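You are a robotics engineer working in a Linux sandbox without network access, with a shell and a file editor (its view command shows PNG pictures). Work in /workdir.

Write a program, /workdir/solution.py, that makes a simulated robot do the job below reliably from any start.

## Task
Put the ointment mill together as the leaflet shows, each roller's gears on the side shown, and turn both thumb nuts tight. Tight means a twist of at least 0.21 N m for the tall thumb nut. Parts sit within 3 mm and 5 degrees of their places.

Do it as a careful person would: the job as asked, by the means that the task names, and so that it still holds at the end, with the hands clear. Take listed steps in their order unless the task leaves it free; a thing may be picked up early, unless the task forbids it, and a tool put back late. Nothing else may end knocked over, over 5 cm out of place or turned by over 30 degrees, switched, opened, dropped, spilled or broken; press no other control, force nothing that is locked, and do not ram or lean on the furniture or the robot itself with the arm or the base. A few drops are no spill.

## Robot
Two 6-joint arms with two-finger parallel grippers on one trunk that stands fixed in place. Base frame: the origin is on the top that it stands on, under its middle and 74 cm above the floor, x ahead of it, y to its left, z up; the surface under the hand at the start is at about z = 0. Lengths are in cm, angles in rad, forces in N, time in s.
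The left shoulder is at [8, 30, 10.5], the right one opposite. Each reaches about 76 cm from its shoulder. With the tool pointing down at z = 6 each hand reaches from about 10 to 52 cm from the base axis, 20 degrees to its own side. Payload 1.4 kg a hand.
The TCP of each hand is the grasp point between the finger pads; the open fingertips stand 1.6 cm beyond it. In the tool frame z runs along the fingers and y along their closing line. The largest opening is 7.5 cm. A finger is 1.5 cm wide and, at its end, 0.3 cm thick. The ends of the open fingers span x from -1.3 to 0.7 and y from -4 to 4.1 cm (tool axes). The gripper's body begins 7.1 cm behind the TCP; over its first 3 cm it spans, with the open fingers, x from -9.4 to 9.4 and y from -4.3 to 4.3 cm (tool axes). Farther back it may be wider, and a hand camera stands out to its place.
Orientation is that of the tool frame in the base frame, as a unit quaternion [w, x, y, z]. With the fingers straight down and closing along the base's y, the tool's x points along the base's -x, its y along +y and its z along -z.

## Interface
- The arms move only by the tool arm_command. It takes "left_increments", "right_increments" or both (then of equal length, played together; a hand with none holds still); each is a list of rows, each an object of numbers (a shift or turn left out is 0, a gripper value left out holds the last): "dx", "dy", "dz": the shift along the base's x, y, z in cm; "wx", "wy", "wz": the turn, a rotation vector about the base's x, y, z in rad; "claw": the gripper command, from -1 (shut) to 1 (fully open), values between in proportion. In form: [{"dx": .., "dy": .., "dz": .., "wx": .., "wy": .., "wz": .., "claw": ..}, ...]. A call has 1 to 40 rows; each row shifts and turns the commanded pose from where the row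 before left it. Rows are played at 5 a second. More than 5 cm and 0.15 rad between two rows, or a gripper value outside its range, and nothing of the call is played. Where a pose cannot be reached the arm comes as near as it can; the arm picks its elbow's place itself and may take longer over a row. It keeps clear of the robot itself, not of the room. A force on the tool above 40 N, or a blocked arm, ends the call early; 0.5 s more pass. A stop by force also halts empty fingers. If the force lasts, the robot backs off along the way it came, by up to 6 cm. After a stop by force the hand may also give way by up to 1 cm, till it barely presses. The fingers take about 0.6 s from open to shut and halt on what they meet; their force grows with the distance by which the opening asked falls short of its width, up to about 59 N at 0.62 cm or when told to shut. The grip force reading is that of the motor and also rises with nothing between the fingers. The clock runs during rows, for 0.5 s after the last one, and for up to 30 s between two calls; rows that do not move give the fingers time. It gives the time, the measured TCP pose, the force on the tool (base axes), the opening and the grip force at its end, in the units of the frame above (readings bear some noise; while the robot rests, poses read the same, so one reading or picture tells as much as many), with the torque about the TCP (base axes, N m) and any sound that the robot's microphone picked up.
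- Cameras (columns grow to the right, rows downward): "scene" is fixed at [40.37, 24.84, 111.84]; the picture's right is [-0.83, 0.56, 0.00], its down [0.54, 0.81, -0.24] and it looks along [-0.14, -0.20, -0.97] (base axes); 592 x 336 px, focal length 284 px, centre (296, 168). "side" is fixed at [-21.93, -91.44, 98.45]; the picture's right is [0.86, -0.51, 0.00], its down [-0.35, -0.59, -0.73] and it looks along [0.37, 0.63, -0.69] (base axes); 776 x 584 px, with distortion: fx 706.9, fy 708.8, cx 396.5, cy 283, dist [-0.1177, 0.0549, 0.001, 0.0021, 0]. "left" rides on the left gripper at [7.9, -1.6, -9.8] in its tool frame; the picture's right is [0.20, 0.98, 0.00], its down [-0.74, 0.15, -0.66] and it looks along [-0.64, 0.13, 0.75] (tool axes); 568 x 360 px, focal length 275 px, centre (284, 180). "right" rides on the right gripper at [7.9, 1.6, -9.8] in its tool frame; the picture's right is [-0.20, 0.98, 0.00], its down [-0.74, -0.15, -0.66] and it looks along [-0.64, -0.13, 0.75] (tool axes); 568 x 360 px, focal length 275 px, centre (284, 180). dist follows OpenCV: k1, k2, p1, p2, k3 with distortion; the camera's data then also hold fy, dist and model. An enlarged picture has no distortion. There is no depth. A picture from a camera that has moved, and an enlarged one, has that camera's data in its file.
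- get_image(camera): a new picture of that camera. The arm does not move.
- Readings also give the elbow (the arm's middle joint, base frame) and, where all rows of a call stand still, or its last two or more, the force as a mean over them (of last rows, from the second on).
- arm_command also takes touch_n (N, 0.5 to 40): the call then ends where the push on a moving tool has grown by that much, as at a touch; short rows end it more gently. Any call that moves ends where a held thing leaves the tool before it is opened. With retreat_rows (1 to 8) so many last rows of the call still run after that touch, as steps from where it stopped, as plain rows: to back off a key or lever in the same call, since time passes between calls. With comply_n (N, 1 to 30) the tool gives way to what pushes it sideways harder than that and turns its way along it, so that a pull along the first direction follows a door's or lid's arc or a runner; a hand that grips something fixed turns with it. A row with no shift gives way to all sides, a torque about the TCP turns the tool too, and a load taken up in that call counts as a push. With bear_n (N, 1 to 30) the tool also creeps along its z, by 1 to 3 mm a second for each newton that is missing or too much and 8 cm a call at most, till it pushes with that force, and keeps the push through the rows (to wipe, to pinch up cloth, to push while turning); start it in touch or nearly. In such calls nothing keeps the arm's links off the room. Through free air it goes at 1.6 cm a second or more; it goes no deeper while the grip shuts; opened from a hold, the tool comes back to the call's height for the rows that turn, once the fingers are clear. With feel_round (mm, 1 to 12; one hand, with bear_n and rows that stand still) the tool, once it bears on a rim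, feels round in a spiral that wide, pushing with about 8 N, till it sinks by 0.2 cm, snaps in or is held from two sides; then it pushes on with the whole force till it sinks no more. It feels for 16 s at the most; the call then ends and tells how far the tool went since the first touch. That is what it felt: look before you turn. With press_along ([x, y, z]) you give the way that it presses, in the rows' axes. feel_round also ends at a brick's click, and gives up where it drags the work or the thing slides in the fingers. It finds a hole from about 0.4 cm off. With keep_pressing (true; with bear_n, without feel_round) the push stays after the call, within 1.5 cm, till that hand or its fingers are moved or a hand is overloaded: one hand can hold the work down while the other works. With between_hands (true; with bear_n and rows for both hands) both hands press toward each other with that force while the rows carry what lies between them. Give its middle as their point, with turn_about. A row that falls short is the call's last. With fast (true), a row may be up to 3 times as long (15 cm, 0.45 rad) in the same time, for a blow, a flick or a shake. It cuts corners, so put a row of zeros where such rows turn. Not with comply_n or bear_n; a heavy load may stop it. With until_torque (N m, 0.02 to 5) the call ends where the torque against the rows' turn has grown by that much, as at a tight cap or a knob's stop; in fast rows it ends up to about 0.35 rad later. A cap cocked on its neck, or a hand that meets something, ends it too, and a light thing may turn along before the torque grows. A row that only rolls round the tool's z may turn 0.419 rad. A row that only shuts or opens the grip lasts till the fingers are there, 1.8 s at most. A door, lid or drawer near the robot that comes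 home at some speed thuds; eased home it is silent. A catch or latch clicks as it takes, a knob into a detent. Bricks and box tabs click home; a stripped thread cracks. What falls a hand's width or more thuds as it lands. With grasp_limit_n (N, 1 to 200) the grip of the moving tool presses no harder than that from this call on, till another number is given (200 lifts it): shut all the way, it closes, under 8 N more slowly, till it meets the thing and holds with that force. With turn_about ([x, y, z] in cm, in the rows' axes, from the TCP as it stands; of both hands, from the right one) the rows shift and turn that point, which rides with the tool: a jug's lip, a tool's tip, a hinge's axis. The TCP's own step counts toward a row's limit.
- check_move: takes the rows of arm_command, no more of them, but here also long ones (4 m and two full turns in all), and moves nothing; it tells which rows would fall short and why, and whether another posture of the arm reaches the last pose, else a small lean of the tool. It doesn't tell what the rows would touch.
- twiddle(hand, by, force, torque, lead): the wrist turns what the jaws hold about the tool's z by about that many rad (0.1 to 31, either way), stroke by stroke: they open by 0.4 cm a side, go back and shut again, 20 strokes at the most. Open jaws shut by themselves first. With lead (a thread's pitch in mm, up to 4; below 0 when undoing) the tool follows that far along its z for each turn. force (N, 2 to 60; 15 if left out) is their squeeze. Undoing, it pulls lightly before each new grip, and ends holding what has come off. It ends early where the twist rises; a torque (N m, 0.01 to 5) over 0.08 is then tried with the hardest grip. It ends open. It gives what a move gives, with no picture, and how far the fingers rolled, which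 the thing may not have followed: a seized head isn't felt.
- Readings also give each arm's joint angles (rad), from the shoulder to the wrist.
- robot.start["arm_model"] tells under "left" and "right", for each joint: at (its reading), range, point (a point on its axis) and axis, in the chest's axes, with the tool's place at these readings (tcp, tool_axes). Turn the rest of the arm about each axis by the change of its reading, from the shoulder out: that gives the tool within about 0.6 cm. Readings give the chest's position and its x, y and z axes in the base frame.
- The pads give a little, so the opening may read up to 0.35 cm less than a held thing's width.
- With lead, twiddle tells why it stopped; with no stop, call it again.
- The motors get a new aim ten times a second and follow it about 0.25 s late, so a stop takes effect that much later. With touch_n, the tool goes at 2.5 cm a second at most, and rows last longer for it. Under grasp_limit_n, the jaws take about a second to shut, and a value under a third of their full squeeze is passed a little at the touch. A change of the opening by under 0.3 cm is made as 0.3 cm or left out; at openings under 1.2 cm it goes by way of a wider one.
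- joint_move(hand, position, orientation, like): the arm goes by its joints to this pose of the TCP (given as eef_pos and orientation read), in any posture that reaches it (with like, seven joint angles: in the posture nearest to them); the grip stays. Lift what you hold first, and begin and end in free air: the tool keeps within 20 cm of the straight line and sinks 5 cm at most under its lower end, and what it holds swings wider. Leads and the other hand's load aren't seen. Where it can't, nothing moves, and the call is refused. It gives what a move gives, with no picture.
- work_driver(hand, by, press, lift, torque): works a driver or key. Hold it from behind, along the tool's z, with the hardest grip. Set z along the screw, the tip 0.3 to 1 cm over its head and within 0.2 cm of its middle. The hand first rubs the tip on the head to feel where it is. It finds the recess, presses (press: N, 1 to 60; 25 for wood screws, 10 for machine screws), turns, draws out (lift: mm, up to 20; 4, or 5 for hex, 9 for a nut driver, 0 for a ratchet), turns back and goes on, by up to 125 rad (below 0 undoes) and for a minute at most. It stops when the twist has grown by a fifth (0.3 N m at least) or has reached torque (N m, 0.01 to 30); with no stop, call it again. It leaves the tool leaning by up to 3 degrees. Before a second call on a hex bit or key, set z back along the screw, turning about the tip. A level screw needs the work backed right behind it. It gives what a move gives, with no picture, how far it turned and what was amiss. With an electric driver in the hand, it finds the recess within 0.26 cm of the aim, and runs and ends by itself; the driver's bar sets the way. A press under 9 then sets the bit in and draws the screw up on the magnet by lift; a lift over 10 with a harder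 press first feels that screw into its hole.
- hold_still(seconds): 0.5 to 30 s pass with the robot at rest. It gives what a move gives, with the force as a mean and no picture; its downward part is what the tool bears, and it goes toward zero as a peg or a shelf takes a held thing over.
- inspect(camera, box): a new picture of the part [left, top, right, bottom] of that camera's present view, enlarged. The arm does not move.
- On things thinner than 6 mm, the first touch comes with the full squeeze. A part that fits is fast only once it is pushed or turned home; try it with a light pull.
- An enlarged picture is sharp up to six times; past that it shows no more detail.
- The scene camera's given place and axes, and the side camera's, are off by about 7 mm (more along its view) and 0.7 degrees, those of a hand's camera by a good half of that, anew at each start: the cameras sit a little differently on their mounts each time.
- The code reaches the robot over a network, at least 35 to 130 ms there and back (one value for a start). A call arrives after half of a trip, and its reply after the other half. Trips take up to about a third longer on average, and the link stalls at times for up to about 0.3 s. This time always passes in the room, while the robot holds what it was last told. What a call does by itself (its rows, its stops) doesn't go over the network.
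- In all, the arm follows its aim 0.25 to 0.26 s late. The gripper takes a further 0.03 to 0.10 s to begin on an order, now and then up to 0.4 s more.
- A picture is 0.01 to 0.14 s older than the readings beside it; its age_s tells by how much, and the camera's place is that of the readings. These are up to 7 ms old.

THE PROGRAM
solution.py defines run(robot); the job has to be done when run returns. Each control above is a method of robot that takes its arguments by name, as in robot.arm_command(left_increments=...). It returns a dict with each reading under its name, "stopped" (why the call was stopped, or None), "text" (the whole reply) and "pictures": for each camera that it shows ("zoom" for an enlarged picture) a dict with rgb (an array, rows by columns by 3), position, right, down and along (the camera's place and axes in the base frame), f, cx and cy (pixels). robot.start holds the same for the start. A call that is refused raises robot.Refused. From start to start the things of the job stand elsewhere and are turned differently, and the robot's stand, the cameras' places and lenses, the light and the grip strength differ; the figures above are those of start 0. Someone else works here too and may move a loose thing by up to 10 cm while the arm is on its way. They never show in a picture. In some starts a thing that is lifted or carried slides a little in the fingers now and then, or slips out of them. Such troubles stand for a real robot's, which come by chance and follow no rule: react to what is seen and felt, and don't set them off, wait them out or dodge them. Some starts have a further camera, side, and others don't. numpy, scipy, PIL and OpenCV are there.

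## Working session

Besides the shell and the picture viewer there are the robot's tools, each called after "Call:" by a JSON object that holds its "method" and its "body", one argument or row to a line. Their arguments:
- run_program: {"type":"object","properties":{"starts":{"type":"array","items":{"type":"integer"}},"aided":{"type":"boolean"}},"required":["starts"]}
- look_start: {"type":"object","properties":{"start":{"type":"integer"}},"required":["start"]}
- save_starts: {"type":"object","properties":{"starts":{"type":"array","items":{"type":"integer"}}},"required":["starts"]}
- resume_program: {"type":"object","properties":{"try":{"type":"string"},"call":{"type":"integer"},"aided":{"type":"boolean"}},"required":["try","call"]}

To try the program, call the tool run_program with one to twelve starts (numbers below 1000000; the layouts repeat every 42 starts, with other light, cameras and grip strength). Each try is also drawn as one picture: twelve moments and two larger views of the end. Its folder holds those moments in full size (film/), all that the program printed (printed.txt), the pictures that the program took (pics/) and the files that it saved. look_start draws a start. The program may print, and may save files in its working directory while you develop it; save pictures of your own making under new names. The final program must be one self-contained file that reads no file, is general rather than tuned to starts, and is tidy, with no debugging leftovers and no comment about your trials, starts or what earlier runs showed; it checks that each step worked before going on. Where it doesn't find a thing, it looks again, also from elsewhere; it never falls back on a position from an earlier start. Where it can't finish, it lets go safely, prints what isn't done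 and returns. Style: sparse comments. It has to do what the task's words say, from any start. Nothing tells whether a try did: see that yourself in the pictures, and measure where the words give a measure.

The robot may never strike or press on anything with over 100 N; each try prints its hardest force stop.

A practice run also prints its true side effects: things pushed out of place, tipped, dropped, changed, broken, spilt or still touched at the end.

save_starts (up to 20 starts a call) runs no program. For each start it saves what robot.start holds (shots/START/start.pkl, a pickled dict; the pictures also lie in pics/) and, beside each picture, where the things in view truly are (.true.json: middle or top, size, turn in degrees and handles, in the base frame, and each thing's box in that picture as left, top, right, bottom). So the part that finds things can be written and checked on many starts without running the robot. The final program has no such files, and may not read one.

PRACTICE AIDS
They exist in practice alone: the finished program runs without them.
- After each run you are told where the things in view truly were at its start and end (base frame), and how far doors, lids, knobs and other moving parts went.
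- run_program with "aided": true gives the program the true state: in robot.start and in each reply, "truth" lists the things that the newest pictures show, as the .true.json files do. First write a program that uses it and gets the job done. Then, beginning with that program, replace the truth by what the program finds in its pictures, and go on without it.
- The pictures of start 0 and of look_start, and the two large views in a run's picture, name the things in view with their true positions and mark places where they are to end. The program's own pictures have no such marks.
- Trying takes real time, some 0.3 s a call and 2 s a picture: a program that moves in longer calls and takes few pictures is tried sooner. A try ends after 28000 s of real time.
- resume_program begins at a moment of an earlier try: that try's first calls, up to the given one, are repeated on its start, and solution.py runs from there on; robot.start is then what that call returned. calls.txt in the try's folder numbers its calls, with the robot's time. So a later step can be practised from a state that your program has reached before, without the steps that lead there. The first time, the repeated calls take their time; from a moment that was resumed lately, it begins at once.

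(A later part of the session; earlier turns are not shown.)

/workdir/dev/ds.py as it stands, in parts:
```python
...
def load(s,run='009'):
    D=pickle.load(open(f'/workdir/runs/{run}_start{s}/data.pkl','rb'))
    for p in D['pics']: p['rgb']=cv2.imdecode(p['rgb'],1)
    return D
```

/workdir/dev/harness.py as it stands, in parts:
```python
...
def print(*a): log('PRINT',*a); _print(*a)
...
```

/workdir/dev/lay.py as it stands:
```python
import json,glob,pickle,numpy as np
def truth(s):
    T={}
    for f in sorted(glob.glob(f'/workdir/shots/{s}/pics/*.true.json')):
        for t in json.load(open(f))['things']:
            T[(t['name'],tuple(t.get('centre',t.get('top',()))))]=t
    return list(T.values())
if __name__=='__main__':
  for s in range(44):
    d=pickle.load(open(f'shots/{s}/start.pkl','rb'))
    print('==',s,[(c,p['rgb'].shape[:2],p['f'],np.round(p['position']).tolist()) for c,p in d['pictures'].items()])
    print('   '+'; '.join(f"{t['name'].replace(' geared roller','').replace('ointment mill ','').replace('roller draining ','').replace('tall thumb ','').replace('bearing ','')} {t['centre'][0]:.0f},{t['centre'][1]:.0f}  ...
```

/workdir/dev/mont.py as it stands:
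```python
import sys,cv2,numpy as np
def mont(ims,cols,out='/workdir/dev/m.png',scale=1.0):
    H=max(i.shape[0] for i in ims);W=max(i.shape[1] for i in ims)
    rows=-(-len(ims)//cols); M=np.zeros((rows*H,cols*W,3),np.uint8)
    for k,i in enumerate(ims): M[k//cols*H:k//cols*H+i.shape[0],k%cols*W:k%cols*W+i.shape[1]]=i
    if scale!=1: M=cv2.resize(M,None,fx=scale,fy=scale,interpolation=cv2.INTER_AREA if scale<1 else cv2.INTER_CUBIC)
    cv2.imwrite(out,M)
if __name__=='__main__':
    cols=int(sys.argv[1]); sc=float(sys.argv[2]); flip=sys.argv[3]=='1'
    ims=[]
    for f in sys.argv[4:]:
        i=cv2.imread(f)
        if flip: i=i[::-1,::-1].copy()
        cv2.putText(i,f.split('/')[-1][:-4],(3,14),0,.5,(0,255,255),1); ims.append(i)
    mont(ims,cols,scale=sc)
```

Call:
{"method": "run_program", "body": {
  "starts": [44,59,47,52,53,55,56,46],
  "aided": true
}}

```text
start 44: the program ran to its end; ended at 341 s after 174 calls; force stops 0; side effects: none; picture: runs/023_start44/film.png
truly, at the start (base frame, cm): drip pan middle [24.1, -5.2, 0.9], turned 57.0 degrees; outlet chute middle [47.2, -3.5, 3.3], turned 82.0 degrees; feed hopper middle [23.1, -24.5, 1.9], turned -133.0 degrees; bearing bar middle [39.6, -17.7, 1.8], turned -135.0 degrees; bearing bar middle [51.9, -30.7, 1.8], turned -63.0 degrees; red geared roller middle [37.6, 36.8, 3.9], turned 2.0 degrees; yellow geared roller middle [36.5, 44.3, 3.9], turned 2.0 degrees; green geared roller middle [36.9, 29.3, 3.9], turned 2.0 degrees; tall thumb nut middle [52.4, 37.9, 1.5], turned -34.0 degrees; tall thumb nut middle [29.4, 54.9, 1.5], turned 85.0 degrees; roller draining rack middle [36.6, 39.2, 2.3], turned 2.0 degrees; ointment mill frame middle [30.4, 15.0, 7.2],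 turned -90.0 degrees; leaflet middle [66.3, 15.0, 13.3], turned -90.0 degrees; batch label box middle [69.9, -43.0, 2.5], turned -102.0 degrees
truly, at the end (base frame, cm): drip pan middle [32.6, 15.0, 3.9], turned 90.0 degrees; outlet chute middle [47.2, -3.5, 3.3], turned 82.0 degrees; feed hopper middle [23.1, -24.5, 1.9], turned -133.0 degrees; bearing bar middle [39.6, -17.7, 1.8], turned -135.0 degrees; bearing bar middle [51.9, -30.7, 1.8], turned -63.0 degrees; red geared roller middle [37.6, 36.8, 3.9], turned 2.0 degrees; yellow geared roller middle [36.5, 44.3, 3.9], turned 2.0 degrees; green geared roller middle [36.9, 29.3, 3.9], turned 2.0 degrees; tall thumb nut middle [52.4, 37.9, 1.5], turned -34.0 degrees; tall thumb nut middle [29.4, 54.9, 1.5], turned 85.0 degrees
  raise Trouble(f"no {seat.kind.name} is to be seen")
<run_path>.Trouble: no drip pan is to be seen

start 59: the program ran to its end; ended at 848 s after 360 calls; force stops 0; side effects: none; picture: runs/023_start59/film.png
truly, at the start (base frame, cm): drip pan middle [45.1, -33.3, 0.9], turned 146.0 degrees; outlet chute middle [44.0, -61.6, 3.3], turned 139.0 degrees; feed hopper middle [17.8, -58.9, 1.9], turned -8.0 degrees; bearing bar middle [16.0, -46.1, 1.8], turned -79.0 degrees; bearing bar middle [30.0, -47.8, 1.8], turned 164.0 degrees; red geared roller middle [34.2, 15.6, 3.9], turned 6.0 degrees; yellow geared roller middle [32.6, 23.0, 3.9], turned 6.0 degrees; green geared roller middle [34.0, 8.1, 3.9], turned 6.0 degrees; tall thumb nut middle [51.3, -12.5, 1.5], turned 178.0 degrees; tall thumb nut middle [44.9, -5.2, 1.5], turned -149.0 degrees; roller draining rack middle [33.0, 18.0, 2.3], turned 6.0 degrees; ointment mill frame middle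 [30.4, -15.0, 7.2], turned -90.0 degrees; leaflet middle [66.3, -15.0, 13.3], turned -90.0 degrees; cream base tub middle [69.9, 45.0, 7.0], turned -78.0 degrees
truly, at the end (base frame, cm): drip pan middle [32.9, -15.1, 3.9], turned -90.0 degrees; outlet chute middle [44.0, -61.6, 3.3], turned 139.0 degrees; feed hopper middle [17.8, -58.9, 1.9], turned -8.0 degrees; bearing bar middle [16.0, -46.1, 1.8], turned -79.0 degrees; bearing bar middle [30.0, -47.8, 1.8], turned 164.0 degrees; red geared roller middle [37.1, -16.0, 8.5], turned -90.0 degrees; yellow geared roller middle [32.8, -14.9, 8.5], turned -90.0 degrees; green geared roller middle [30.6, 41.7, 2.0], turned 38.0 degrees; tall thumb nut middle [51.3, -12.5, 1.5], turned 178.0 degrees; tall thumb nut middle [44.9, -5.2, 1.5], turned -149.0 degrees; leaflet middle [66.3, -15.0, 13.3], turned -90.0 degrees; roller draining rack middle [34.4, 18.5, 2.3], turned -2.0 degrees; cream base tub middle [69.9, 45.0, 7.0], turned -78.0 degrees; ointment mill frame middle [30.4, -15.0, 7.2], turned -90.0 degrees
ise Trouble(f"no {seat.kind.name} is to be seen")
<run_path>.Trouble: no green roller is to be seen

start 47: the program ran to its end; ended at 1492 s after 742 calls; force stops 0; side effects: w mill nut1 is still touched; picture: runs/023_start47/film.png
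truly, at the start (base frame, cm): drip pan middle [21.1, -15.1, 0.9], turned 175.0 degrees; outlet chute middle [62.1, -26.2, 3.3], turned -64.0 degrees; feed hopper middle [23.3, -36.0, 1.9], turned 73.0 degrees; bearing bar middle [41.6, -22.1, 1.8], turned 93.0 degrees; bearing bar middle [37.9, -33.5, 1.8], turned -4.0 degrees; red geared roller middle [37.9, 30.3, 3.9], turned -15.0 degrees; yellow geared roller middle [39.0, 37.8, 3.9], turned -15.0 degrees; green geared roller middle [35.0, 23.4, 3.9], turned -15.0 degrees; tall thumb nut middle [17.2, 20.2, 1.5], turned -165.0 degrees; tall thumb nut middle [51.5, 38.4, 1.5], turned -18.0 degrees; roller draining rack middle [37.6, 32.9, 2.3], turned -15.0 degrees; ointment mill frame middle [30.4, 5.0, 7.2], turned -90.0 degrees; leaflet middle [64.9, 8.5, 13.3], turned -87.0 degrees; batch label box middle [69.9, -53.0, 2.5], turned -102.0 degrees
truly, at the end (base frame, cm): drip pan middle [32.8, 5.1, 3.9], turned -90.0 degrees; outlet chute middle [62.1, -26.2, 3.3], turned -64.0 degrees; feed hopper middle [35.0, 4.9, 12.6], turned 90.0 degrees; bearing bar middle [32.8, 11.3, 10.9], turned -90.0 degrees; bearing bar middle [33.0, -1.3, 10.9], turned -90.0 degrees; red geared roller middle [37.1, 4.2, 8.5], turned -90.0 degrees; yellow geared roller middle [33.0, 5.0, 8.5], turned -90.0 degrees; green geared roller middle [28.8, 4.9, 8.5], turned -90.0 degrees; tall thumb nut middle [35.0, 11.2, 15.2], turned 170.0 degrees; tall thumb nut middle [51.5, 38.4, 1.5], turned -18.0 degrees; ointment mill frame middle [30.4, 5.0, 7.2], turned -90.0 degrees; roller draining rack middle [37.6, 32.9, 2.3], turned -15.0 degrees; leaflet middle [64.9, 8.5, 13.3], turned -87.0 degrees
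                            ~~~~~~~~~~~^^^^^^^^^^^^^^^^^^^^^^^^^^^^^
KeyError: 'left_gripper_force'

start 52: the program ran to its end; ended at 1322 s after 677 calls; force stops 0; side effects: w mill nut2 is still touched; picture: runs/023_start52/film.png
truly, at the start (base frame, cm): drip pan middle [38.1, -8.8, 0.9], turned -107.0 degrees; outlet chute middle [48.4, 9.7, 3.3], turned 63.0 degrees; feed hopper middle [14.1, -12.1, 1.9], turned -165.0 degrees; bearing bar middle [26.7, -31.7, 1.8], turned -141.0 degrees; bearing bar middle [51.8, -23.1, 1.8], turned 100.0 degrees; red geared roller middle [42.8, 41.1, 3.9], turned 16.0 degrees; yellow geared roller middle [39.8, 48.0, 3.9], turned 16.0 degrees; green geared roller middle [44.0, 33.6, 3.9], turned 16.0 degrees; tall thumb nut middle [20.6, 58.6, 1.5], turned 91.0 degrees; tall thumb nut middle [13.4, 40.2, 1.5], turned -60.0 degrees; roller draining rack middle [41.2, 43.2, 2.3], turned 16.0 degrees; ointment mill frame middle [30.4, 15.0, 7.2], turned -90.0 degrees; leaflet middle [65.7, 14.3, 13.3], turned -90.0 degrees; batch label box middle [69.9, -43.0, 2.5], turned -102.0 degrees
truly, at the end (base frame, cm): drip pan middle [32.9, 14.8, 3.9], turned -90.0 degrees; outlet chute middle [48.4, 9.7, 3.3], turned 63.0 degrees; feed hopper middle [35.1, 15.0, 12.6], turned -90.0 degrees; bearing bar middle [33.0, 8.8, 10.9], turned -90.0 degrees; bearing bar middle [32.9, 21.2, 10.9], turned -90.0 degrees; red geared roller middle [37.1, 14.2, 8.5], turned -90.0 degrees; yellow geared roller middle [32.9, 14.9, 8.5], turned -90.0 degrees; green geared roller middle [28.8, 14.9, 8.5], turned -90.0 degrees; tall thumb nut middle [20.6, 58.6, 1.5], turned 91.0 degrees; tall thumb nut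 middle [35.0, 21.3, 15.2], turned -139.0 degrees; ointment mill frame middle [30.4, 15.0, 7.2], turned -90.0 degrees; roller draining rack middle [41.2, 43.2, 2.3], turned 16.0 degrees; leaflet middle [65.7, 14.3, 13.3], turned -90.0 degrees
                            ~~~~~~~~~~~^^^^^^^^^^^^^^^^^^^^^^^^^^^^^
KeyError: 'left_gripper_force'

start 53: the program ran to its end; ended at 1411 s after 722 calls; force stops 2, the hardest at 42 N; side effects: w mill nut1 is still touched; picture: runs/023_start53/film.png
truly, at the start (base frame, cm): drip pan middle [20.2, -35.4, 0.9], turned -21.0 degrees; outlet chute middle [42.6, -37.9, 3.3], turned -83.0 degrees; feed hopper middle [12.3, -51.9, 1.9], turned -29.0 degrees; bearing bar middle [36.4, -64.3, 1.8], turned -53.0 degrees; bearing bar middle [57.0, -56.1, 1.8], turned -128.0 degrees; red geared roller middle [36.3, 15.7, 3.9], turned 7.0 degrees; yellow geared roller middle [34.4, 23.0, 3.9], turned 7.0 degrees; green geared roller middle [36.3, 8.1, 3.9], turned 7.0 degrees; tall thumb nut middle [58.6, 5.3, 1.5], turned -118.0 degrees; tall thumb nut middle [11.9, 2.6, 1.5], turned -2.0 degrees; roller draining rack middle [35.1, 18.0, 2.3], turned 7.0 degrees; ointment mill frame middle [30.4, -15.0, 7.2], turned -90.0 degrees; leaflet middle [62.9, -21.3, 13.3], turned -95.0 degrees; cream base tub middle [69.9, 45.0, 7.0], turned -78.0 degrees
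truly, at the end (base frame, cm): drip pan middle [32.9, -15.2, 3.9], turned 90.0 degrees; outlet chute middle [42.6, -37.9, 3.3], turned -83.0 degrees; feed hopper middle [35.0, -14.9, 12.6], turned -90.0 degrees; bearing bar middle [32.9, -8.7, 10.9], turned -90.0 degrees; bearing bar middle [32.9, -21.2, 10.9], turned -90.0 degrees; red geared roller middle [37.1, -15.9, 8.5], turned -90.0 degrees; yellow geared roller middle [32.9, -14.9, 8.5], turned -90.0 degrees; green geared roller middle [28.7, -15.1, 8.5], turned -90.0 degrees; tall thumb nut middle [35.0, -8.7, 15.2], turned 5.0 degrees; tall thumb nut middle [11.9, 2.6, 1.5], turned -2.0 degrees; ointment mill frame middle [30.4, -15.0, 7.2], turned -90.0 degrees; roller draining rack middle [35.1, 18.1, 2.3], turned 7.0 degrees; leaflet middle [62.9, -21.3, 13.3], turned -95.0 degrees
                           ~~~~~~~~~~~^^^^^^^^^^^^^^^^^^^^^^^^^^^^^
KeyError: 'right_gripper_force'

start 55: the program ran to its end; ended at 1360 s after 707 calls; force stops 0; side effects: w mill nut2 is still touched; picture: runs/023_start55/film.png
truly, at the start (base frame, cm): drip pan middle [38.5, -10.4, 0.9], turned 25.0 degrees; outlet chute middle [42.1, 23.7, 3.3], turned 79.0 degrees; feed hopper middle [21.5, -8.2, 1.9], turned -54.0 degrees; bearing bar middle [54.9, -21.5, 1.8], turned 99.0 degrees; bearing bar middle [23.7, -28.8, 1.8], turned 54.0 degrees; red geared roller middle [26.6, 30.9, 3.9], turned 3.0 degrees; yellow geared roller middle [25.4, 38.4, 3.9], turned 3.0 degrees; green geared roller middle [26.1, 23.4, 3.9], turned 3.0 degrees; tall thumb nut middle [24.9, 51.4, 1.5], turned 163.0 degrees; tall thumb nut middle [39.2, 51.0, 1.5], turned -61.0 degrees; roller draining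 rack middle [25.6, 33.3, 2.3], turned 3.0 degrees; ointment mill frame middle [25.4, 10.0, 7.2], turned -90.0 degrees; leaflet middle [61.0, 7.4, 13.3], turned -90.0 degrees; batch label box middle [64.9, -48.0, 2.5], turned -102.0 degrees
truly, at the end (base frame, cm): drip pan middle [27.8, 9.8, 3.9], turned 90.0 degrees; outlet chute middle [42.1, 23.7, 3.3], turned 79.0 degrees; feed hopper middle [29.9, 10.0, 12.6], turned -90.0 degrees; bearing bar middle [27.8, 16.2, 10.9], turned -90.0 degrees; bearing bar middle [28.0, 3.7, 10.9], turned -90.0 degrees; red geared roller middle [32.0, 9.2, 8.5], turned -90.0 degrees; yellow geared roller middle [27.9, 10.1, 8.5], turned -90.0 degrees; green geared roller middle [23.8, 10.1, 8.5], turned -90.0 degrees; tall thumb nut middle [24.9, 51.4, 1.5], turned 163.0 degrees; tall thumb nut middle [30.0, 16.2, 15.1], turned 124.0 degrees; ointment mill frame middle [25.4, 10.0, 7.2], turned -90.0 degrees; roller draining rack middle [25.6, 33.3, 2.3], turned 3.0 degrees; leaflet middle [61.0, 7.4, 13.3], turned -90.0 degrees
                            ~~~~~~~~~~~^^^^^^^^^^^^^^^^^^^^^^^^^^^^^
KeyError: 'left_gripper_force'

start 56: the program ran to its end; ended at 702 s after 288 calls; force stops 0; side effects: none; picture: runs/023_start56/film.png
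truly, at the start (base frame, cm): drip pan middle [18.1, -18.1, 0.9], turned -147.0 degrees; outlet chute middle [48.7, -0.5, 3.3], turned 96.0 degrees; feed hopper middle [28.5, -37.5, 1.9], turned 120.0 degrees; bearing bar middle [39.7, -36.8, 1.8], turned 179.0 degrees; bearing bar middle [34.6, -13.2, 1.8], turned -174.0 degrees; red geared roller middle [44.7, 29.5, 3.9], turned -11.0 degrees; yellow geared roller middle [45.2, 37.1, 3.9], turned -11.0 degrees; green geared roller middle [42.5, 22.3, 3.9], turned -11.0 degrees; tall thumb nut middle [14.9, 23.3, 1.5], turned 98.0 degrees; tall thumb nut middle [16.5, 18.3, 1.5], turned 126.0 degrees; roller draining rack middle [44.3, 32.1, 2.3], turned -11.0 degrees; ointment mill frame middle [30.4, 5.0, 7.2], turned -90.0 degrees; leaflet middle [66.9, 3.6, 13.3], turned -91.0 degrees; batch label box middle [69.9, -53.0, 2.5], turned -102.0 degrees
truly, at the end (base frame, cm): drip pan middle [32.8, 4.9, 3.9], turned -90.0 degrees; outlet chute middle [48.7, -0.5, 3.3], turned 96.0 degrees; feed hopper middle [28.5, -37.5, 1.9], turned 120.0 degrees; bearing bar middle [39.7, -36.8, 1.8], turned 179.0 degrees; bearing bar middle [34.6, -13.2, 1.8], turned -174.0 degrees; red geared roller middle [44.7, 29.5, 3.9], turned -11.0 degrees; yellow geared roller middle [45.2, 37.1, 3.9], turned -11.0 degrees; green geared roller middle [42.5, 22.3, 3.9], turned -11.0 degrees; tall thumb nut middle [14.9, 23.3, 1.5], turned 98.0 degrees; tall thumb nut middle [16.5, 18.3, 1.5], turned 126.0 degrees; cream base tub middle [69.9, 65.0, 7.0], turned -78.0 degrees; roller draining rack middle [44.3, 32.1, 2.3], turned -11.0 degrees
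  raise Trouble(f"no {seat.kind.name} is to be seen")
<run_path>.Trouble: no drip pan is to be seen

start 46: the program ran to its end; ended at 1070 s after 601 calls; force stops 0; side effects: w mill nut1 is still touched; picture: runs/023_start46/film.png
truly, at the start (base frame, cm): drip pan middle [21.5, -13.6, 0.9], turned -130.0 degrees; outlet chute middle [40.0, -17.0, 3.3], turned -105.0 degrees; feed hopper middle [36.3, -36.2, 1.9], turned 162.0 degrees; bearing bar middle [22.3, -39.0, 1.8], turned -13.0 degrees; bearing bar middle [55.8, -33.1, 1.8], turned -138.0 degrees; red geared roller middle [28.0, 27.6, 3.9], turned 12.0 degrees; yellow geared roller middle [25.5, 34.7, 3.9], turned 12.0 degrees; green geared roller middle [28.7, 20.0, 3.9], turned 12.0 degrees; tall thumb nut middle [45.8, 17.9, 1.5], turned 108.0 degrees; tall thumb nut middle [20.1, 40.3, 2.0], turned 74.0 degrees; roller draining rack middle [26.6, 29.8, 2.3], turned 12.0 degrees; ointment mill frame middle [30.4, 5.0, 7.2], turned -90.0 degrees; leaflet middle [65.3, 6.7, 13.3], turned -93.0 degrees; batch label box middle [69.9, -53.0, 2.5], turned -102.0 degrees
truly, at the end (base frame, cm): drip pan middle [32.9, 4.8, 3.9], turned -90.0 degrees; outlet chute middle [40.0, -17.0, 3.3], turned -105.0 degrees; feed hopper middle [35.1, 5.1, 12.6], turned -90.0 degrees; bearing bar middle [32.8, -1.3, 10.9], turned -90.0 degrees; bearing bar middle [32.8, 11.3, 10.9], turned -90.0 degrees; red geared roller middle [37.1, 4.2, 8.5], turned -90.0 degrees; yellow geared roller middle [32.9, 4.9, 8.5], turned -90.0 degrees; green geared roller middle [28.7, 4.9, 8.5], turned -90.0 degrees; tall thumb nut middle [35.0, 11.3, 15.2], turned -115.0 degrees; tall thumb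 nut middle [20.1, 40.3, 2.0], turned 74.0 degrees; ointment mill frame middle [30.4, 5.0, 7.2], turned -90.0 degrees; roller draining rack middle [26.6, 29.8, 2.3], turned 12.0 degrees; leaflet middle [65.3, 6.7, 13.3], turned -93.0 degrees
                            ~~~~~~~~~~~^^^^^^^^^^^^^^^^^^^^^^^^^^^^^
KeyError: 'left_gripper_force'
```

```bash
cd /workdir; P='TROUBLE|STOPPED|KEY|CHECK .*False' N=7 W=150 ./sm 23; grep -h FRAMEFIT runs/023*/log.txt | awk 'NR%6==0' | cut -c1-80; python3 - <<'EOF'
import sys; sys.path.insert(0,'/workdir/dev')
from lay import truth
import numpy as np
for s in range(42):
    t=truth(s); r=next(u for u in t if 'rack' in u['name']); a=np.radians(r['yaw'])
    for u in t:
        if 'nut' in u['name'] and u['centre'][2]>1.6 or u.get('tilt',0)>2 and 'roller' not in u['name'] and 'leaf' not in u['name']:
            d=np.array(u['centre'][:2])-r['centre'][:2]; print(s,u['name'],np.round([d[0]*np.cos(a)+d[1]*np.sin(a),-d[0]*np.sin(a)+d[1]*np.cos(a)],1),u['foot_top_z'],u['tilt'])
EOF
```

```text
== 023_start44
299#128 TROUBLE the drip pan is not in its place
299#128 CHECK drip pan False 0.0 [2.45 0. 3. ] TRUE [2.2 0. 3.9] yaw 90 tilt 0 mine-true [-4.7 0. 0. ] myaw 179 frame [30.4, 15.0] -90
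311#139 TROUBLE no drip pan is to be seen
311#146 TROUBLE no drip pan is to be seen
311#153 TROUBLE no drip pan is to be seen
311#160 TROUBLE no drip pan is to be seen
311#167 TROUBLE no drip pan is to be seen
== 023_start46
623#324 STOPPED stopped in row 6 (right hand): the held thing left the tool; the commanded pose is now the measured one
623#325 TROUBLE the right arm stopped: stopped in row 6 (right hand): the held thing left the tool; the commanded pose is now the measured one
662#349 STOPPED stopped in row 9 (right hand): the held thing left the tool; the commanded pose is now the measured one
662#350 TROUBLE the right arm stopped: stopped in row 9 (right hand): the held thing left the tool; the commanded pose is now the measured one
833#456 STOPPED stopped in row 21 (left hand): the torque grew by the amount asked; the commanded pose is now the measured one
834#457 TROUBLE the left arm stopped: stopped in row 21 (left hand): the torque grew by the amount asked; the commanded pose is now the measured one
872#479 STOPPED stopped in row 5 (left hand): the torque grew by the amount asked; the commanded pose is now the measured one
== 023_start47
953#485 STOPPED stopped in row 4 (left hand): the torque grew by the amount asked; the commanded pose is now the measured one
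954#486 TROUBLE the left arm stopped: stopped in row 4 (left hand): the torque grew by the amount asked; the commanded pose is now the measured one
1002#509 STOPPED stopped in row 22 (left hand): the torque grew by the amount asked; the commanded pose is now the measured one
1003#510 TROUBLE the left arm stopped: stopped in row 22 (left hand): the torque grew by the amount asked; the commanded pose is now the measured one
1100#554 STOPPED stopped in row 20 (left hand): the torque grew by the amount asked; the commanded pose is now the measured one
1101#555 TROUBLE the left arm stopped: stopped in row 20 (left hand): the torque grew by the amount asked; the commanded pose is now the measured one
1199#601 STOPPED stopped in row 5 (left hand): the torque grew by the amount asked; the commanded pose is now the measured one
== 023_start52
814#404 CHECK hopper False 0.89 [4.25 -0.22 11.25] TRUE [4.7 0.1 12.6] yaw -90 tilt 0 mine-true [-0.5 -0.3 0.5] myaw 1 frame [30.4, 15.0] -90
897#453 KEY left hand out of reach, approached as far as the arm can row 3 (row 3: the arm would meet the robot's body; short by 0.7 cm and 0.0 rad)
898#454 TROUBLE the left arm stopped: left hand out of reach, approached as far as the arm can
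1058#543 STOPPED stopped in row 9 (left hand): the torque grew by the amount asked; the commanded pose is now the measured one
1059#544 TROUBLE the left arm stopped: stopped in row 9 (left hand): the torque grew by the amount asked; the commanded pose is now the measured one
1124#576 STOPPED stopped in row 4 (left hand): the torque grew by the amount asked; the commanded pose is now the measured one
1125#577 TROUBLE the left arm stopped: stopped in row 4 (left hand): the torque grew by the amount asked; the commanded pose is now the measured one
== 023_start53
232#99 STOPPED stopped in row 14 (right hand): the force on the tool passed its limit at 42 N (the readings are from after the stop); the commanded po
233#100 TROUBLE the right arm stopped: stopped in row 14 (right hand): the force on the tool passed its limit at 42 N (the readings are from after the
251#106 STOPPED stopped in row 17 (right hand): the force on the tool passed its limit at 41 N (the readings are from after the stop); the commanded p
252#107 TROUBLE the right arm stopped: stopped in row 17 (right hand): the force on the tool passed its limit at 41 N (the readings are from after the
985#504 STOPPED stopped in row 5 (right hand): the torque grew by the amount asked; the commanded pose is now the measured one
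986#505 TROUBLE the right arm stopped: stopped in row 5 (right hand): the torque grew by the amount asked; the commanded pose is now the measured one
1024#529 STOPPED stopped in row 4 (right hand): the torque grew by the amount asked; the commanded pose is now the measured one
== 023_start55
852#441 STOPPED stopped in row 4 (left hand): the torque grew by the amount asked; the commanded pose is now the measured one
853#442 TROUBLE the left arm stopped: stopped in row 4 (left hand): the torque grew by the amount asked; the commanded pose is now the measured one
989#512 STOPPED stopped in row 9 (left hand): the torque grew by the amount asked; the commanded pose is now the measured one
990#513 TROUBLE the left arm stopped: stopped in row 9 (left hand): the torque grew by the amount asked; the commanded pose is now the measured one
1173#607 STOPPED stopped in row 5 (left hand): the torque grew by the amount asked; the commanded pose is now the measured one
1174#608 TROUBLE the left arm stopped: stopped in row 5 (left hand): the torque grew by the amount asked; the commanded pose is now the measured one
1264#656 STOPPED stopped in row 4 (left hand): the torque grew by the amount asked; the commanded pose is now the measured one
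== 023_start56
289#123 TROUBLE the drip pan is not in its place
289#123 CHECK drip pan False 0.0 [2.45 -0. 3. ] TRUE [2.4 -0.1 3.9] yaw -90 tilt 0 mine-true [0. 0.2 0. ] myaw 1 frame [30.4, 5.0] -90
361#153 TROUBLE no drip pan is to be seen
430#180 TROUBLE no drip pan is to be seen
499#207 TROUBLE no drip pan is to be seen
567#234 TROUBLE no drip pan is to be seen
634#261 TROUBLE no drip pan is to be seen
== 023_start59
432#204 KEY left hand out of reach, approached as far as the arm can row 1 (row 1: the arm can't take that pose from this posture; short by 0.0 cm and
475#231 KEY left hand out of reach, approached as far as the arm can row 26 (row 26: joint 4 at its end (1 is at the shoulder); short by 1.0 cm and 0.
476#232 TROUBLE the left arm stopped: left hand out of reach, approached as far as the arm can
551#260 TROUBLE no green roller is to be seen
606#279 TROUBLE no green roller is to be seen
659#298 TROUBLE no green roller is to be seen
712#317 TROUBLE no green roller is to be seen
311#174 FRAMEFIT [-0. 0. 0. 0. -0. -0.]
965#540 FRAMEFIT [-0.01 0.03 0. -0. 0. 0.03]
1051#537 FRAMEFIT [0.05 -0.03 -0. 0. 0. -0.04]
1214#613 FRAMEFIT [0.06 -0.04 -0. 0. 0. -0.04]
1346#676 FRAMEFIT [0.05 -0.04 -0. 0. 0. -0.04]
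908#464 FRAMEFIT [0.01 -0.03 -0. -0. 0. -0.01]
1094#563 FRAMEFIT [0.01 -0.04 -0. -0. 0. -0.01]
1225#629 FRAMEFIT [0.01 -0.03 -0. -0. 0. -0.01]
311#137 FRAMEFIT [-0.02 -0.01 0. 0. 0. 0.02]
1130#587 FRAMEFIT [0.1 0.07 -0. 0. 0. 0.02]
1283#664 FRAMEFIT [0.11 0.05 -0. -0. -0. 0.02]
911#475 FRAMEFIT [0.07 -0.04 0. -0. -0. -0.01]
1031#540 FRAMEFIT [0.07 -0.04 0. -0. -0. -0.01]
1187#619 FRAMEFIT [0.07 -0.03 0. -0. -0. -0.01]
1306#685 FRAMEFIT [0.07 -0.04 0. -0. -0. -0. ]
372#162 FRAMEFIT [0.01 -0. -0. -0. -0. -0.02]
480#202 FRAMEFIT [0.01 -0.01 -0. -0. -0. -0.02]
578#243 FRAMEFIT [0.02 -0. -0. -0. -0. -0.02]
682#283 FRAMEFIT [0.01 -0. -0. -0. -0. -0.02]
572#270 FRAMEFIT [0.15 -0.04 0. -0. 0. -0. ]
678#308 FRAMEFIT [0.16 -0.09 0. -0. 0. 0. ]
780#338 FRAMEFIT [0.18 -0.07 0. -0. 0. 0. ]
4 tall thumb nut [-4.2 11.6] [0.5, 3.4] 0
```

```bash
cd /workdir && W=170 ./lg 23 59 'CHECKPOINT 3' 'grips|FRAMEFIT' | head -36; echo; W=150 ./lg 23 53 'CHECKPOINT 0' 'grips|FRAMEFIT' | head -44
```

```text
437#208 CHECKPOINT 3 cpu 57
437#208 MOVE green roller left grip [-0.2 -0. 0.9] [0.17 0. -0.98] from [35.7 8.5 3.9] to [30.3 -14.8 8.5] True
446#209 follow l 19 [34.9 9.6 8.8] err [-0.12 0.37 -0.9 ] [35 -2 46 -43 -74 -67] w 5.82
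447#210 claw (np.float64(7.5),) 7.5 [0.01 0. 0.01]
448#212 fit v58 green roller q64 n138 p58 [-0.06 -0.06 -0.07] [-1 6 -7]
448#212 fit v58 green roller q64 n115 p60 [-0.06 -0.06 -0.03] [0 2 -6]
450#213 follow l 2 [35.3 8.9 7.7] err [0.11 -0.01 0.01] [34 -18 34 -47 -84 -64] w 7.5
451#215 fit v59 green roller q61 n133 p54 [-0.02 -0.04 -0.02] [0 2 -1]
453#216 follow l 4 [35.5 8.6 4.9] err [0.01 0.08 0.05] [34 -22 39 -48 -83 -62] w 7.5
454#218 fit v60 green roller q62 n129 p24 [0.03 -0.01 -0.08] [0 -1 -1]
464#226 trim {} [-0.04 -0.02 0.3 ] -> [0.04 0.62 -0.02] 8
466#227 claw (0,) 4.02 [0.06 -0.32 0.11]
468#228 follow l 6 [35.6 9.3 9. ] err [-0.07 0.13 -0.15] [27 -9 33 -35 -68 -46] w 4.02
469#230 fit v61 green roller q56 n126 p20 [0.01 -0.01 -0. ] [1 -3 -5]
469#230 fit v61 green roller q63 n128 p20 [0.02 -0.03 -0.07] [-3 -32 2]
469#230 load [3.61 23.7 8.08] TRUE [3.5 23.5 8.2] yaw -3 tilt 15 mine-true [0.1 0.2 -0.1] y-3 F [-1. -0. -4.]
475#231 KEY left hand out of reach, approached as far as the arm can row 26 (row 26: joint 4 at its end (1 is at the shoulder); short by 1.0 cm and 0.035 rad)
476#232 TROUBLE the left arm stopped: left hand out of reach, approached as far as the arm can
479#233 follow l 6 [29.9 -14.4 22.5] err [0.01 0.01 0.32] [3 -10 3 -6 -11 4] w 4.02
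487#234 follow l 32 [32. 42.5 7.6] err [0.04 0.3 0.04] [3 1 -3 -3 11 3] w 4.02
488#236 fit v62 green roller q56 n127 p18 [-0. 0. -0.] [14 -16 0]
488#236 fit v62 green roller q64 n129 p21 [-0.02 -0. -0.05] [29 -37 -5]
488#236 load [0.07 57.31 6.61] TRUE [0.1 57. 6.5] yaw 38 tilt 9 mine-true [-0.1 0.3 0.1] y38 F [0. -0. -5.]
491#237 follow l 9 [32.1 42.3 3.3] err [0.1 0.1 0.53] [-1 -13 -8 9 5 3] w 4.02
492#238 claw (5.8500000000000005,) 5.82 [0.01 -0.01 -0. ]
495#239 follow l 7 [31.9 42.2 8.3] err [-0.01 0.04 -0.02] [2 -1 2 -3 0 -2] w 5.82
496#241 fit v63 green roller q65 n142 p72 [0.16 0.25 0.04] [5 -6 8]
496#241 fit v63 green roller q65 n114 p60 [0.17 0.26 0.08] [10 -12 11]
503#242 follow l 24 [-5.2 53.6 25.6] err [0.14 -0.08 0.05] [-5 -5 2 2 3 0] w 5.82
503#249 identify v64 5s missing ['green roller'] frame[1.6 0.2]0 leaflet[2.3 -0.3]0 rack[1.7 0.4]-0 drip pan[-10.7 18.5]34 red g[4.5 -31.3]-6 yellow[1.9 -37.8]-6 chute[2.
516#250 follow l 31 [50.8 30.1 25.7] err [-0.25 -0.37 -0.17] [-5 1 0 12 -10 -5] w 5.82
524#252 follow r 31 [50.8 -29.7 25.9] err [-0.35 0.18 -0.24] [0 -9 20 2 13 9] w 1.74
525#255 identify v65 5s missing ['green roller'] frame[1.6 0.2]0 leaflet[2.3 -0.3]0 rack[1.7 0.4]-0 drip pan[-10.7 18.5]34 red g[4.5 -31.3]-6 yellow[1.9 -37.8]-6 chute[2.
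537#256 follow r 26 [-4.5 -74.7 23.9] err [-0.16 -0.09 -0.1 ] [-1 8 -10 4 -9 -10] w 1.74
538#258 identify v66 5s missing ['green roller'] frame[1.6 0.2]0 leaflet[2.3 -0.3]0 rack[1.7 0.4]-0 drip pan[-10.7 18.5]34 red g[4.5 -31.3]-6 yellow[1.9 -37.8]-6 chute[2.
550#259 follow r 26 [50.9 -29.8 26.5] err [-0.16 0.13 0.35] [0 4 -24 18 12 12] w 1.74

171#69 CHECKPOINT 0 cpu 22
171#69 MOVE drip pan right grip [-6.2 -2.8 2.2] [0.2 0.17 -0.97] from [20. -35.9 -0. ] to [32.3 -15.4 3. ] True
178#70 follow r 13 [19.6 -27.9 7.1] err [0.1 0.23 0.02] [6 1 -3 -2 5 -11] w 7.49
180#71 claw (np.float64(1.73),) 1.74 [-0.01 0.01 0. ]
181#73 fit v18 drip pan q60 n185 p82 [-0.75 -0.35 -0.29] [6 6 -7]
183#74 follow r 4 [18.8 -28.8 4.7] err [0.04 0.1 -0.12] [4 -2 5 -8 1 -4] w 1.74
184#76 fit v19 drip pan q69 n156 p80 [-0.08 0.22 0.02] [-4 -8 -6]
187#77 follow r 4 [18.7 -29.2 2. ] err [-0.06 0.05 -0.07] [5 -4 5 -3 0 -1] w 1.74
188#79 fit v20 drip pan q67 n157 p78 [-0.01 0.14 0.17] [0 1 5]
188#79 trim {} [-0.02 -0.05 -0.09] -> [-0.02 -0.05 -0.09] 0
189#80 claw (0,) 0.23 [0.17 0.14 0.15]
192#81 follow r 6 [18.8 -29.1 6.6] err [-0.04 -0.03 -0.02] [-1 -9 5 -2 0 1] w 0.23
193#83 fit v21 drip pan q47 n136 p85 [0.08 0.01 0.05] [-5 9 3]
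193#83 fit v21 drip pan q58 n135 p85 [0.43 -0.28 -0.06] [-22 -15 3]
193#83 load [-10.43 -20.97 5.47] TRUE [-10.3 -20.4 6.5] yaw -22 tilt 10 mine-true [-0.2 -0.3 -0.1] y-113 F [1. -1. -2.]
199#84 follow r 21 [25.2 -18.6 17.8] err [-0.28 -0.08 -0.08] [1 -1 4 7 2 -6] w 0.23
200#86 fit v22 frame q82 n504 [-0. 0.01 0.05] [12 -6 -2]
200#86 fit v22 drip pan q58 n135 p90 [-0. 0.03 -0.04] [-18 2 0]
200#86 fit v22 drip pan q59 n135 p89 [0.05 -0.09 0.09] [-25 7 -11]
200#86 load [1.4 -0.03 15.15] TRUE [1.3 -0.3 16.3] yaw 90 tilt 3 mine-true [0.1 0.3 -0.2] y-1 F [-1. 1. -2.]
203#87 follow r 4 [25.2 -18.7 14.6] err [-0.19 -0.1 -0.18] [0 -3 9 0 2 1] w 0.23
204#89 fit v23 frame q78 n501 [-0.02 -0.02 0.04] [1 2 -1]
204#89 fit v23 drip pan q64 n131 p90 [-0.02 0.06 -0.05] [2 8 8]
204#89 fit v23 drip pan q64 n131 p90 [-0.03 0.05 -0.03] [6 13 11]
204#89 load [1.39 -0.04 12.28] TRUE [1.3 -0.4 13.5] yaw 91 tilt 2 mine-true [0.1 0.3 -0.3] y0 F [-1. 0. -2.]
204#89 trim {} [-0.21 -0.01 -0.13] -> [-0.21 -0.01 -0.13] 0
204#89 trim {'coast': True} [-0.26 -0.03 0.78] -> [-0.26 -0.03 0.78] 0
206#90 dip 1.63 [0.14 0.13 -1. ]
208#92 fit v24 frame q78 n491 [-0.11 0.01 -0.09] [0 2 1]
208#92 fit v24 drip pan q63 n121 p91 [0.03 0.02 0.16] [13 -12 -3]
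208#92 fit v24 drip pan q66 n131 p91 [0.02 -0.04 0.19] [2 -19 -5]
208#92 load [1.53 0.04 11.14] TRUE [1.5 -0.4 12.3] yaw 90 tilt 1 mine-true [0. 0.4 -0.2] y-0 F [-4. -1. 3.]
217#93 jiggle [0.02 0.7 ] [0.24 -0.05 0. ] [7 0 0 -4 -12 -11]
218#95 fit v25 frame q78 n492 [-0.04 0.08 0.04] [-2 1 2]
218#95 fit v25 drip pan q67 n120 p93 [0.02 -0.07 -0.05] [-15 2 -7]
218#95 fit v25 drip pan q67 n124 p92 [-0.01 -0.13 -0.02] [-20 9 -4]
218#95 load [1.89 -0.29 11.04] TRUE [1.8 -0.6 12.2] yaw 90 tilt 2 mine-true [0.1 0.3 -0.2] y-1 F [-3. -2. 0.]
227#96 jiggle [0.02 1.1 ] [0.08 0.16 -0.06] [3 0 0 4 25 12]
228#98 fit v26 frame q78 n511 [0.01 -0.04 -0.04] [1 1 -1]
228#98 fit v26 drip pan q63 n132 p91 [-0. -0.01 -0.01] [-6 0 0]
228#98 fit v26 drip pan q65 n132 p92 [0.01 -0.16 0.12] [-18 -8 -5]
228#98 load [1.89 -0.02 10.98] TRUE [1.8 -0.3 12.2] yaw 91 tilt 3 mine-true [0.1 0.3 -0.3] y-0 F [-2. -0. 2.]
232#99 STOPPED stopped in row 14 (right hand): the force on the tool passed its limit at 42 N (the readings are from after the stop); the commanded po
233#100 TROUBLE the right arm stopped: stopped in row 14 (right hand): the force on the tool passed its limit at 42 N (the readings are from after the
```

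```bash
cd /workdir && grep -E "^(4[0-3][0-9])#" runs/023_start59/log.txt | grep -v "fit v" | cut -c1-260 | tail -9; python3 - <<'EOF'
import pickle,numpy as np
np.set_printoptions(precision=3,suppress=True,linewidth=160)
for w in pickle.load(open('runs/023_start59/wr.pkl','rb')):
    if 415<w['t']<447 or 470<w['t']<477: print(w['t'],w['who'],w['aims'][-1],w['after'])
print()
for w in pickle.load(open('runs/023_start53/wr.pkl','rb')):
    if 225<w['t']<255: print(w['t'],w['who'],w['aims'][-1],w['after'],w['F'],w['M'])
for w in pickle.load(open('runs/021_start6/wr.pkl','rb')):
    if 1160<w['t']<1164: print(w['t'],w['who'],w['aims'][-1],w['after'],w['F'],w['M'])
EOF
python3 dev/mont.py 2 0.75 0 runs/023_start53/v026.jpg runs/023_start59/v063.jpg; python3 - <<'EOF'
import cv2,numpy as np
a=cv2.imread('/workdir/dev/m.png'); b=cv2.imread('/workdir/runs/023_start59/v064.jpg')[200:480,150:800]
M=np.zeros((a.shape[0]+b.shape[0],a.shape[1],3),np.uint8); M[:a.shape[0]]=a; M[a.shape[0]:,:b.shape[1]]=b; cv2.imwrite('/workdir/dev/m.png',M)
EOF
```

```text
432#204 claw (5.8500000000000005,) 5.82 [-0.07 0.01 -0.08]
434#205 follow l 7 [29.8 -13.3 11.1] err [-0.15 0.35 -0.96] [15 32 -70 132 -67 6] w 5.82
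436#207 CHECK yellow roller True 0.8 [2.49 -0.05 8.44] TRUE [2.4 0.1 8.5] yaw -90 tilt 45 mine-true [0.1 -0.1 -0.1] myaw -91 frame [30.4, -15.0] -90
437#208 CHECKPOINT 3 cpu 57
437#208 grips left [0 1 2 3 4 5 6 7 8 9 10 11]
437#208 grips right [0 1 2 3 4 5 6 7 8 9 10 11]
437#208 grips left [0 1 2 3 4 5 6 7 8 9]
437#208 grips right [12 13 14 15 16 17 18 19 20 21 22 23]
437#208 MOVE green roller left grip [-0.2 -0. 0.9] [0.17 0. -0.98] from [35.7 8.5 3.9] to [30.3 -14.8 8.5] True
417.8 follow [-1.255  0.546  1.515  0.267  0.68  -0.738] [-1.253  0.569  1.527  0.323  0.625 -0.722]
427.9 jiggle [-1.251  0.557  1.505  0.295  0.66  -0.742] [-1.251  0.578  1.528  0.334  0.618 -0.722]
434.5 follow [-1.328  0.472  1.548  0.459  0.665 -0.645] [-1.313  0.508  1.481  0.592  0.598 -0.64 ]
445.5 follow [-0.548  0.241  1.651  1.073 -0.025  0.687] [-0.513  0.243  1.7    1.029 -0.099  0.62 ]
476.2 follow [-1.332  0.805  0.616  1.298  0.736 -0.43 ] [-1.295  0.944  0.362  1.496  0.569 -0.419]

226.9 jiggle [ 0.597 -0.136  1.893  1.281  0.179  0.975] [ 0.599 -0.143  1.892  1.285  0.157  0.972] [-0.7  0.   1.2] [-0.16 -0.08 -0.05]
232.8 follow [ 0.581 -0.146  2.207  0.931  0.191  0.982] [ 0.6   -0.24   2.016  1.154  0.165  0.961] [-0.6  0.3 -0.4] [ 0.03 -0.04 -0.02]
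235.2 follow [ 0.598 -0.228  1.816  1.323  0.164  0.965] [ 0.598 -0.227  1.826  1.334  0.168  0.964] [-1.1 -1.1 -2.8] [0.02 0.05 0.02]
245.8 follow [-0.211  0.063  1.956  1.061 -0.15  -1.539] [-0.212  0.068  1.965  1.045 -0.146 -1.54 ] [ 1.  -0.1 -1.8] [ 0.03 -0.14  0.03]
251.8 follow [ 0.039  0.215  2.032  0.994 -0.547 -1.832] [-0.05   0.082  1.96   1.102 -0.449 -1.748] [-0.2 -0.5 -0.8] [-0.02 -0.08  0.01]
254.2 follow [-0.052  0.051  1.802  1.285 -0.454 -1.744] [-0.051  0.057  1.807  1.278 -0.449 -1.75 ] [2.4 0.7 0.8] [ 0.02 -0.07 -0.04]
1163.1 follow [-0.702  0.495  1.011  1.429 -0.511 -1.367] [-0.7    0.492  1.03   1.44  -0.512 -1.237] [-0.5  1.2  3.2] [-0.74 -0.86 -0.09]
```

View /workdir/dev/m.png

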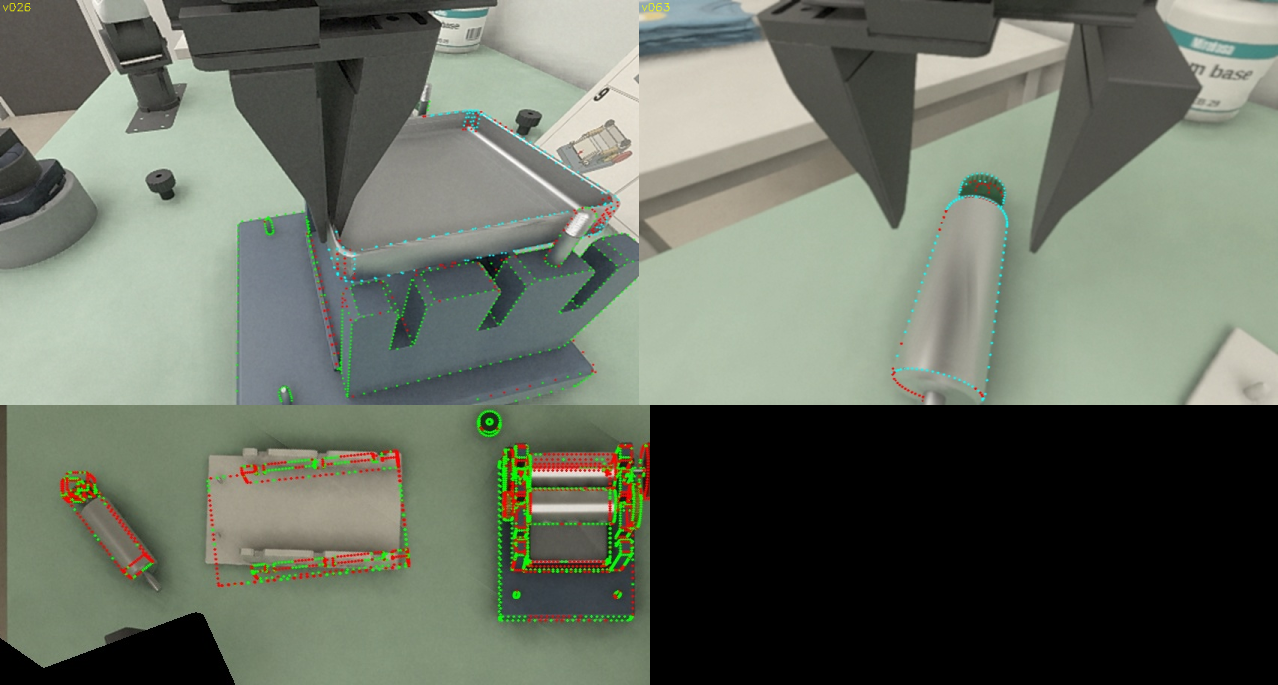

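```bash
cd /workdir && grep -h "can't take" runs/023_start59/log.txt | cut -c1-400; grep -E "^(5[89][0-9]|6[0-9][0-9])#" runs/023_start46/log.txt | grep -Ev "grips|FRAMEFIT|identify|follow" | sed 's/ frame \[.*//' | cut -c1-140 | tail -32; echo; grep -E "^(24[0-9]|25[0-2])#" runs/023_start53/log.txt | cut -c1-140;  grep -E "^(88[0-9]|89[0-9])#" runs/023_start52/log.txt | grep -v "fit v"| cut -c1-140; grep -h -A3 "STOPPED.*torque" runs/023*/log.txt | grep STOPPED | awk '{printf $6" "}'
```

```text
432#204 KEY left hand out of reach, approached as far as the arm can row 1 (row 1: the arm can't take that pose from this posture; short by 0.0 cm and 0.087 rad)
594#306 CHECK bearing bar True 0.77 [2.43 -6.27 9.06] TRUE [2.4 -6.3 10.9] yaw -90 tilt 0 mine-true [-0.2 -0.1 -0. ] myaw -1
596#307 CHECKPOINT 6 cpu 68
596#307 MOVE hopper right grip [-0. -0.2 2.9] [0. 0.34 -0.94] from [36.4 -37.4 0. ] to [35. 3.9 10.7] True
604#309 claw (np.float64(7.5),) 7.49 [0. 0.01 -0.02]
605#311 fit v86 hopper q87 n170 p98 [-1.87 0.09 -0.3 ] [0 -1 -33]
608#314 fit v87 hopper q91 n237 p98 [-0.02 -0.03 -0.01] [-6 -2 -2]
612#317 fit v88 hopper q87 n243 p98 [0.01 0.14 0.01] [-1 4 3]
614#319 trim {} [-0.05 -0.19 0.24] -> [-0.09 0.06 -0.1 ] 2
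616#320 claw (0,) 4.33 [0. 0.01 0. ]
620#323 fit v89 hopper q85 n232 p92 [0. -0. 0.01] [-9 3 1]
620#323 fit v89 hopper q86 n232 p92 [0. -0. 0.02] [-12 4 1]
620#323 load [5.19 -41.17 4.07] TRUE [5.8 -41.1 6.3] yaw 162 tilt 0 mine-true [-1.8 -0.2 -0.4] myaw -110
623#324 STOPPED stopped in row 6 (right hand): the held thing left the tool; the commanded pose is now the measured one
623#325 TROUBLE the right arm stopped: stopped in row 6 (right hand): the held thing left the tool; the commanded pose is now the measured o
624#326 claw (1.5,) 1.48 [0. 0.03 0. ]
634#335 MOVE hopper right grip [-0. 0.2 2.9] [-0. -0.34 -0.94] from [38.4 -36.3 0. ] to [35. 3.9 10.7] True
647#337 claw (np.float64(7.5),) 7.49 [0. 0. 0.]
648#339 fit v91 hopper q89 n174 p99 [-1.76 -0.15 -0.2 ] [-7 6 -20]
651#342 fit v92 hopper q90 n234 p98 [-0.07 -0.07 0.01] [-3 -3 -5]
655#345 fit v93 hopper q87 n241 p99 [0.01 0.09 0.01] [-2 4 2]
657#347 trim {} [0.08 0.02 0.4 ] -> [-0.03 0.05 -0.04] 2
659#348 claw (0,) 4.33 [0. 0. 0.]
662#349 STOPPED stopped in row 9 (right hand): the held thing left the tool; the commanded pose is now the measured one
662#350 TROUBLE the right arm stopped: stopped in row 9 (right hand): the held thing left the tool; the commanded pose is now the measured o
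664#351 claw (1.5,) 1.48 [-0. -0.01 -0. ]
673#360 MOVE hopper right grip [-0. -0.2 2.8] [0. 0.5 -0.87] from [39.4 -35.8 0. ] to [35. 3.9 10.7] True
686#362 claw (np.float64(7.5),) 7.49 [-0.01 0. 0. ]
687#364 fit v95 hopper q79 n182 p97 [-1.55 -0.33 -0.25] [-1 22 -30]
690#367 fit v96 hopper q85 n223 p99 [-0.27 0. 0. ] [-8 -11 -1]
693#370 fit v97 hopper q81 n247 p98 [-0.02 0.03 0.03] [-1 0 -1]
696#372 trim {} [-0.04 0.07 0.2 ] -> [0.05 -0.16 0.02] 2
698#373 claw (0,) 4.33 [0.01 0.01 0. ]

246#103 follow r 26 [34.6 -34.8 6.8] err [0.15 -0.04 -0.09] [-1 -1 5 -12 2 0] w 0.26
247#105 fit v27 drip pan q28 n135 p60 [0.01 -0.03 -0.03] [3 -3 1]
247#105 fit v27 drip pan q71 n137 p88 [0.11 0.42 -1.05] [398 -86 11]
247#105 load [-1.48 -20.7 3.4 ] TRUE [-1.2 -20.7 4.1] yaw -99 tilt 24 mine-true [-0.5 -0.3 0.1] myaw 170 frame [30.4, -15.0] -90 F [-0. -0. 
251#106 STOPPED stopped in row 17 (right hand): the force on the tool passed its limit at 41 N (the readings are from after the stop); the c
252#107 TROUBLE the right arm stopped: stopped in row 17 (right hand): the force on the tool passed its limit at 41 N (the readings are from
880#444 CHECK hopper True 0.88 [4.63 0. 10.8 ] TRUE [4.7 0. 12.6] yaw -90 tilt 0 mine-true [-0.1 0.1 0.1] myaw 1 frame [30.4, 15.0] -90
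882#445 CHECKPOINT 7 cpu 101
882#445 grips left [3 4 5 6 7]
882#445 grips right []
882#445 grips left [0 1 2 3 4 6 7]
882#445 grips right [0]
882#445 MOVE thumb nut left grip [-0.2 0. 3.3] [0.17 0. -0.98] from [13.8 40.6 -0. ] to [35.4 21.7 13.7] True
890#446 follow l 28 [13.3 40.7 8.3] err [0.08 0.02 0.03] [-2 3 -2 -1 -1 5] w 6.44
891#447 claw (np.float64(6.35),) 6.44 [0. 0. 0.]
894#450 follow l 3 [12.6 40.7 6.8] err [0.05 0.19 0.14] [8 5 -8 1 -3 -9] w 6.44
897#453 KEY left hand out of reach, approached as far as the arm can row 3 (row 3: the arm would meet the robot's body; short by 0.7 cm and 
898#454 TROUBLE the left arm stopped: left hand out of reach, approached as far as the arm can
899#455 claw (7.94,) 7.49 [-0.01 0.01 0. ]
21 5 5 5 5 5 3 4 22 20 5 4 4 4 9 4 4 4 3 5 4 4 5 8 5 4 9 5 4 21 
```

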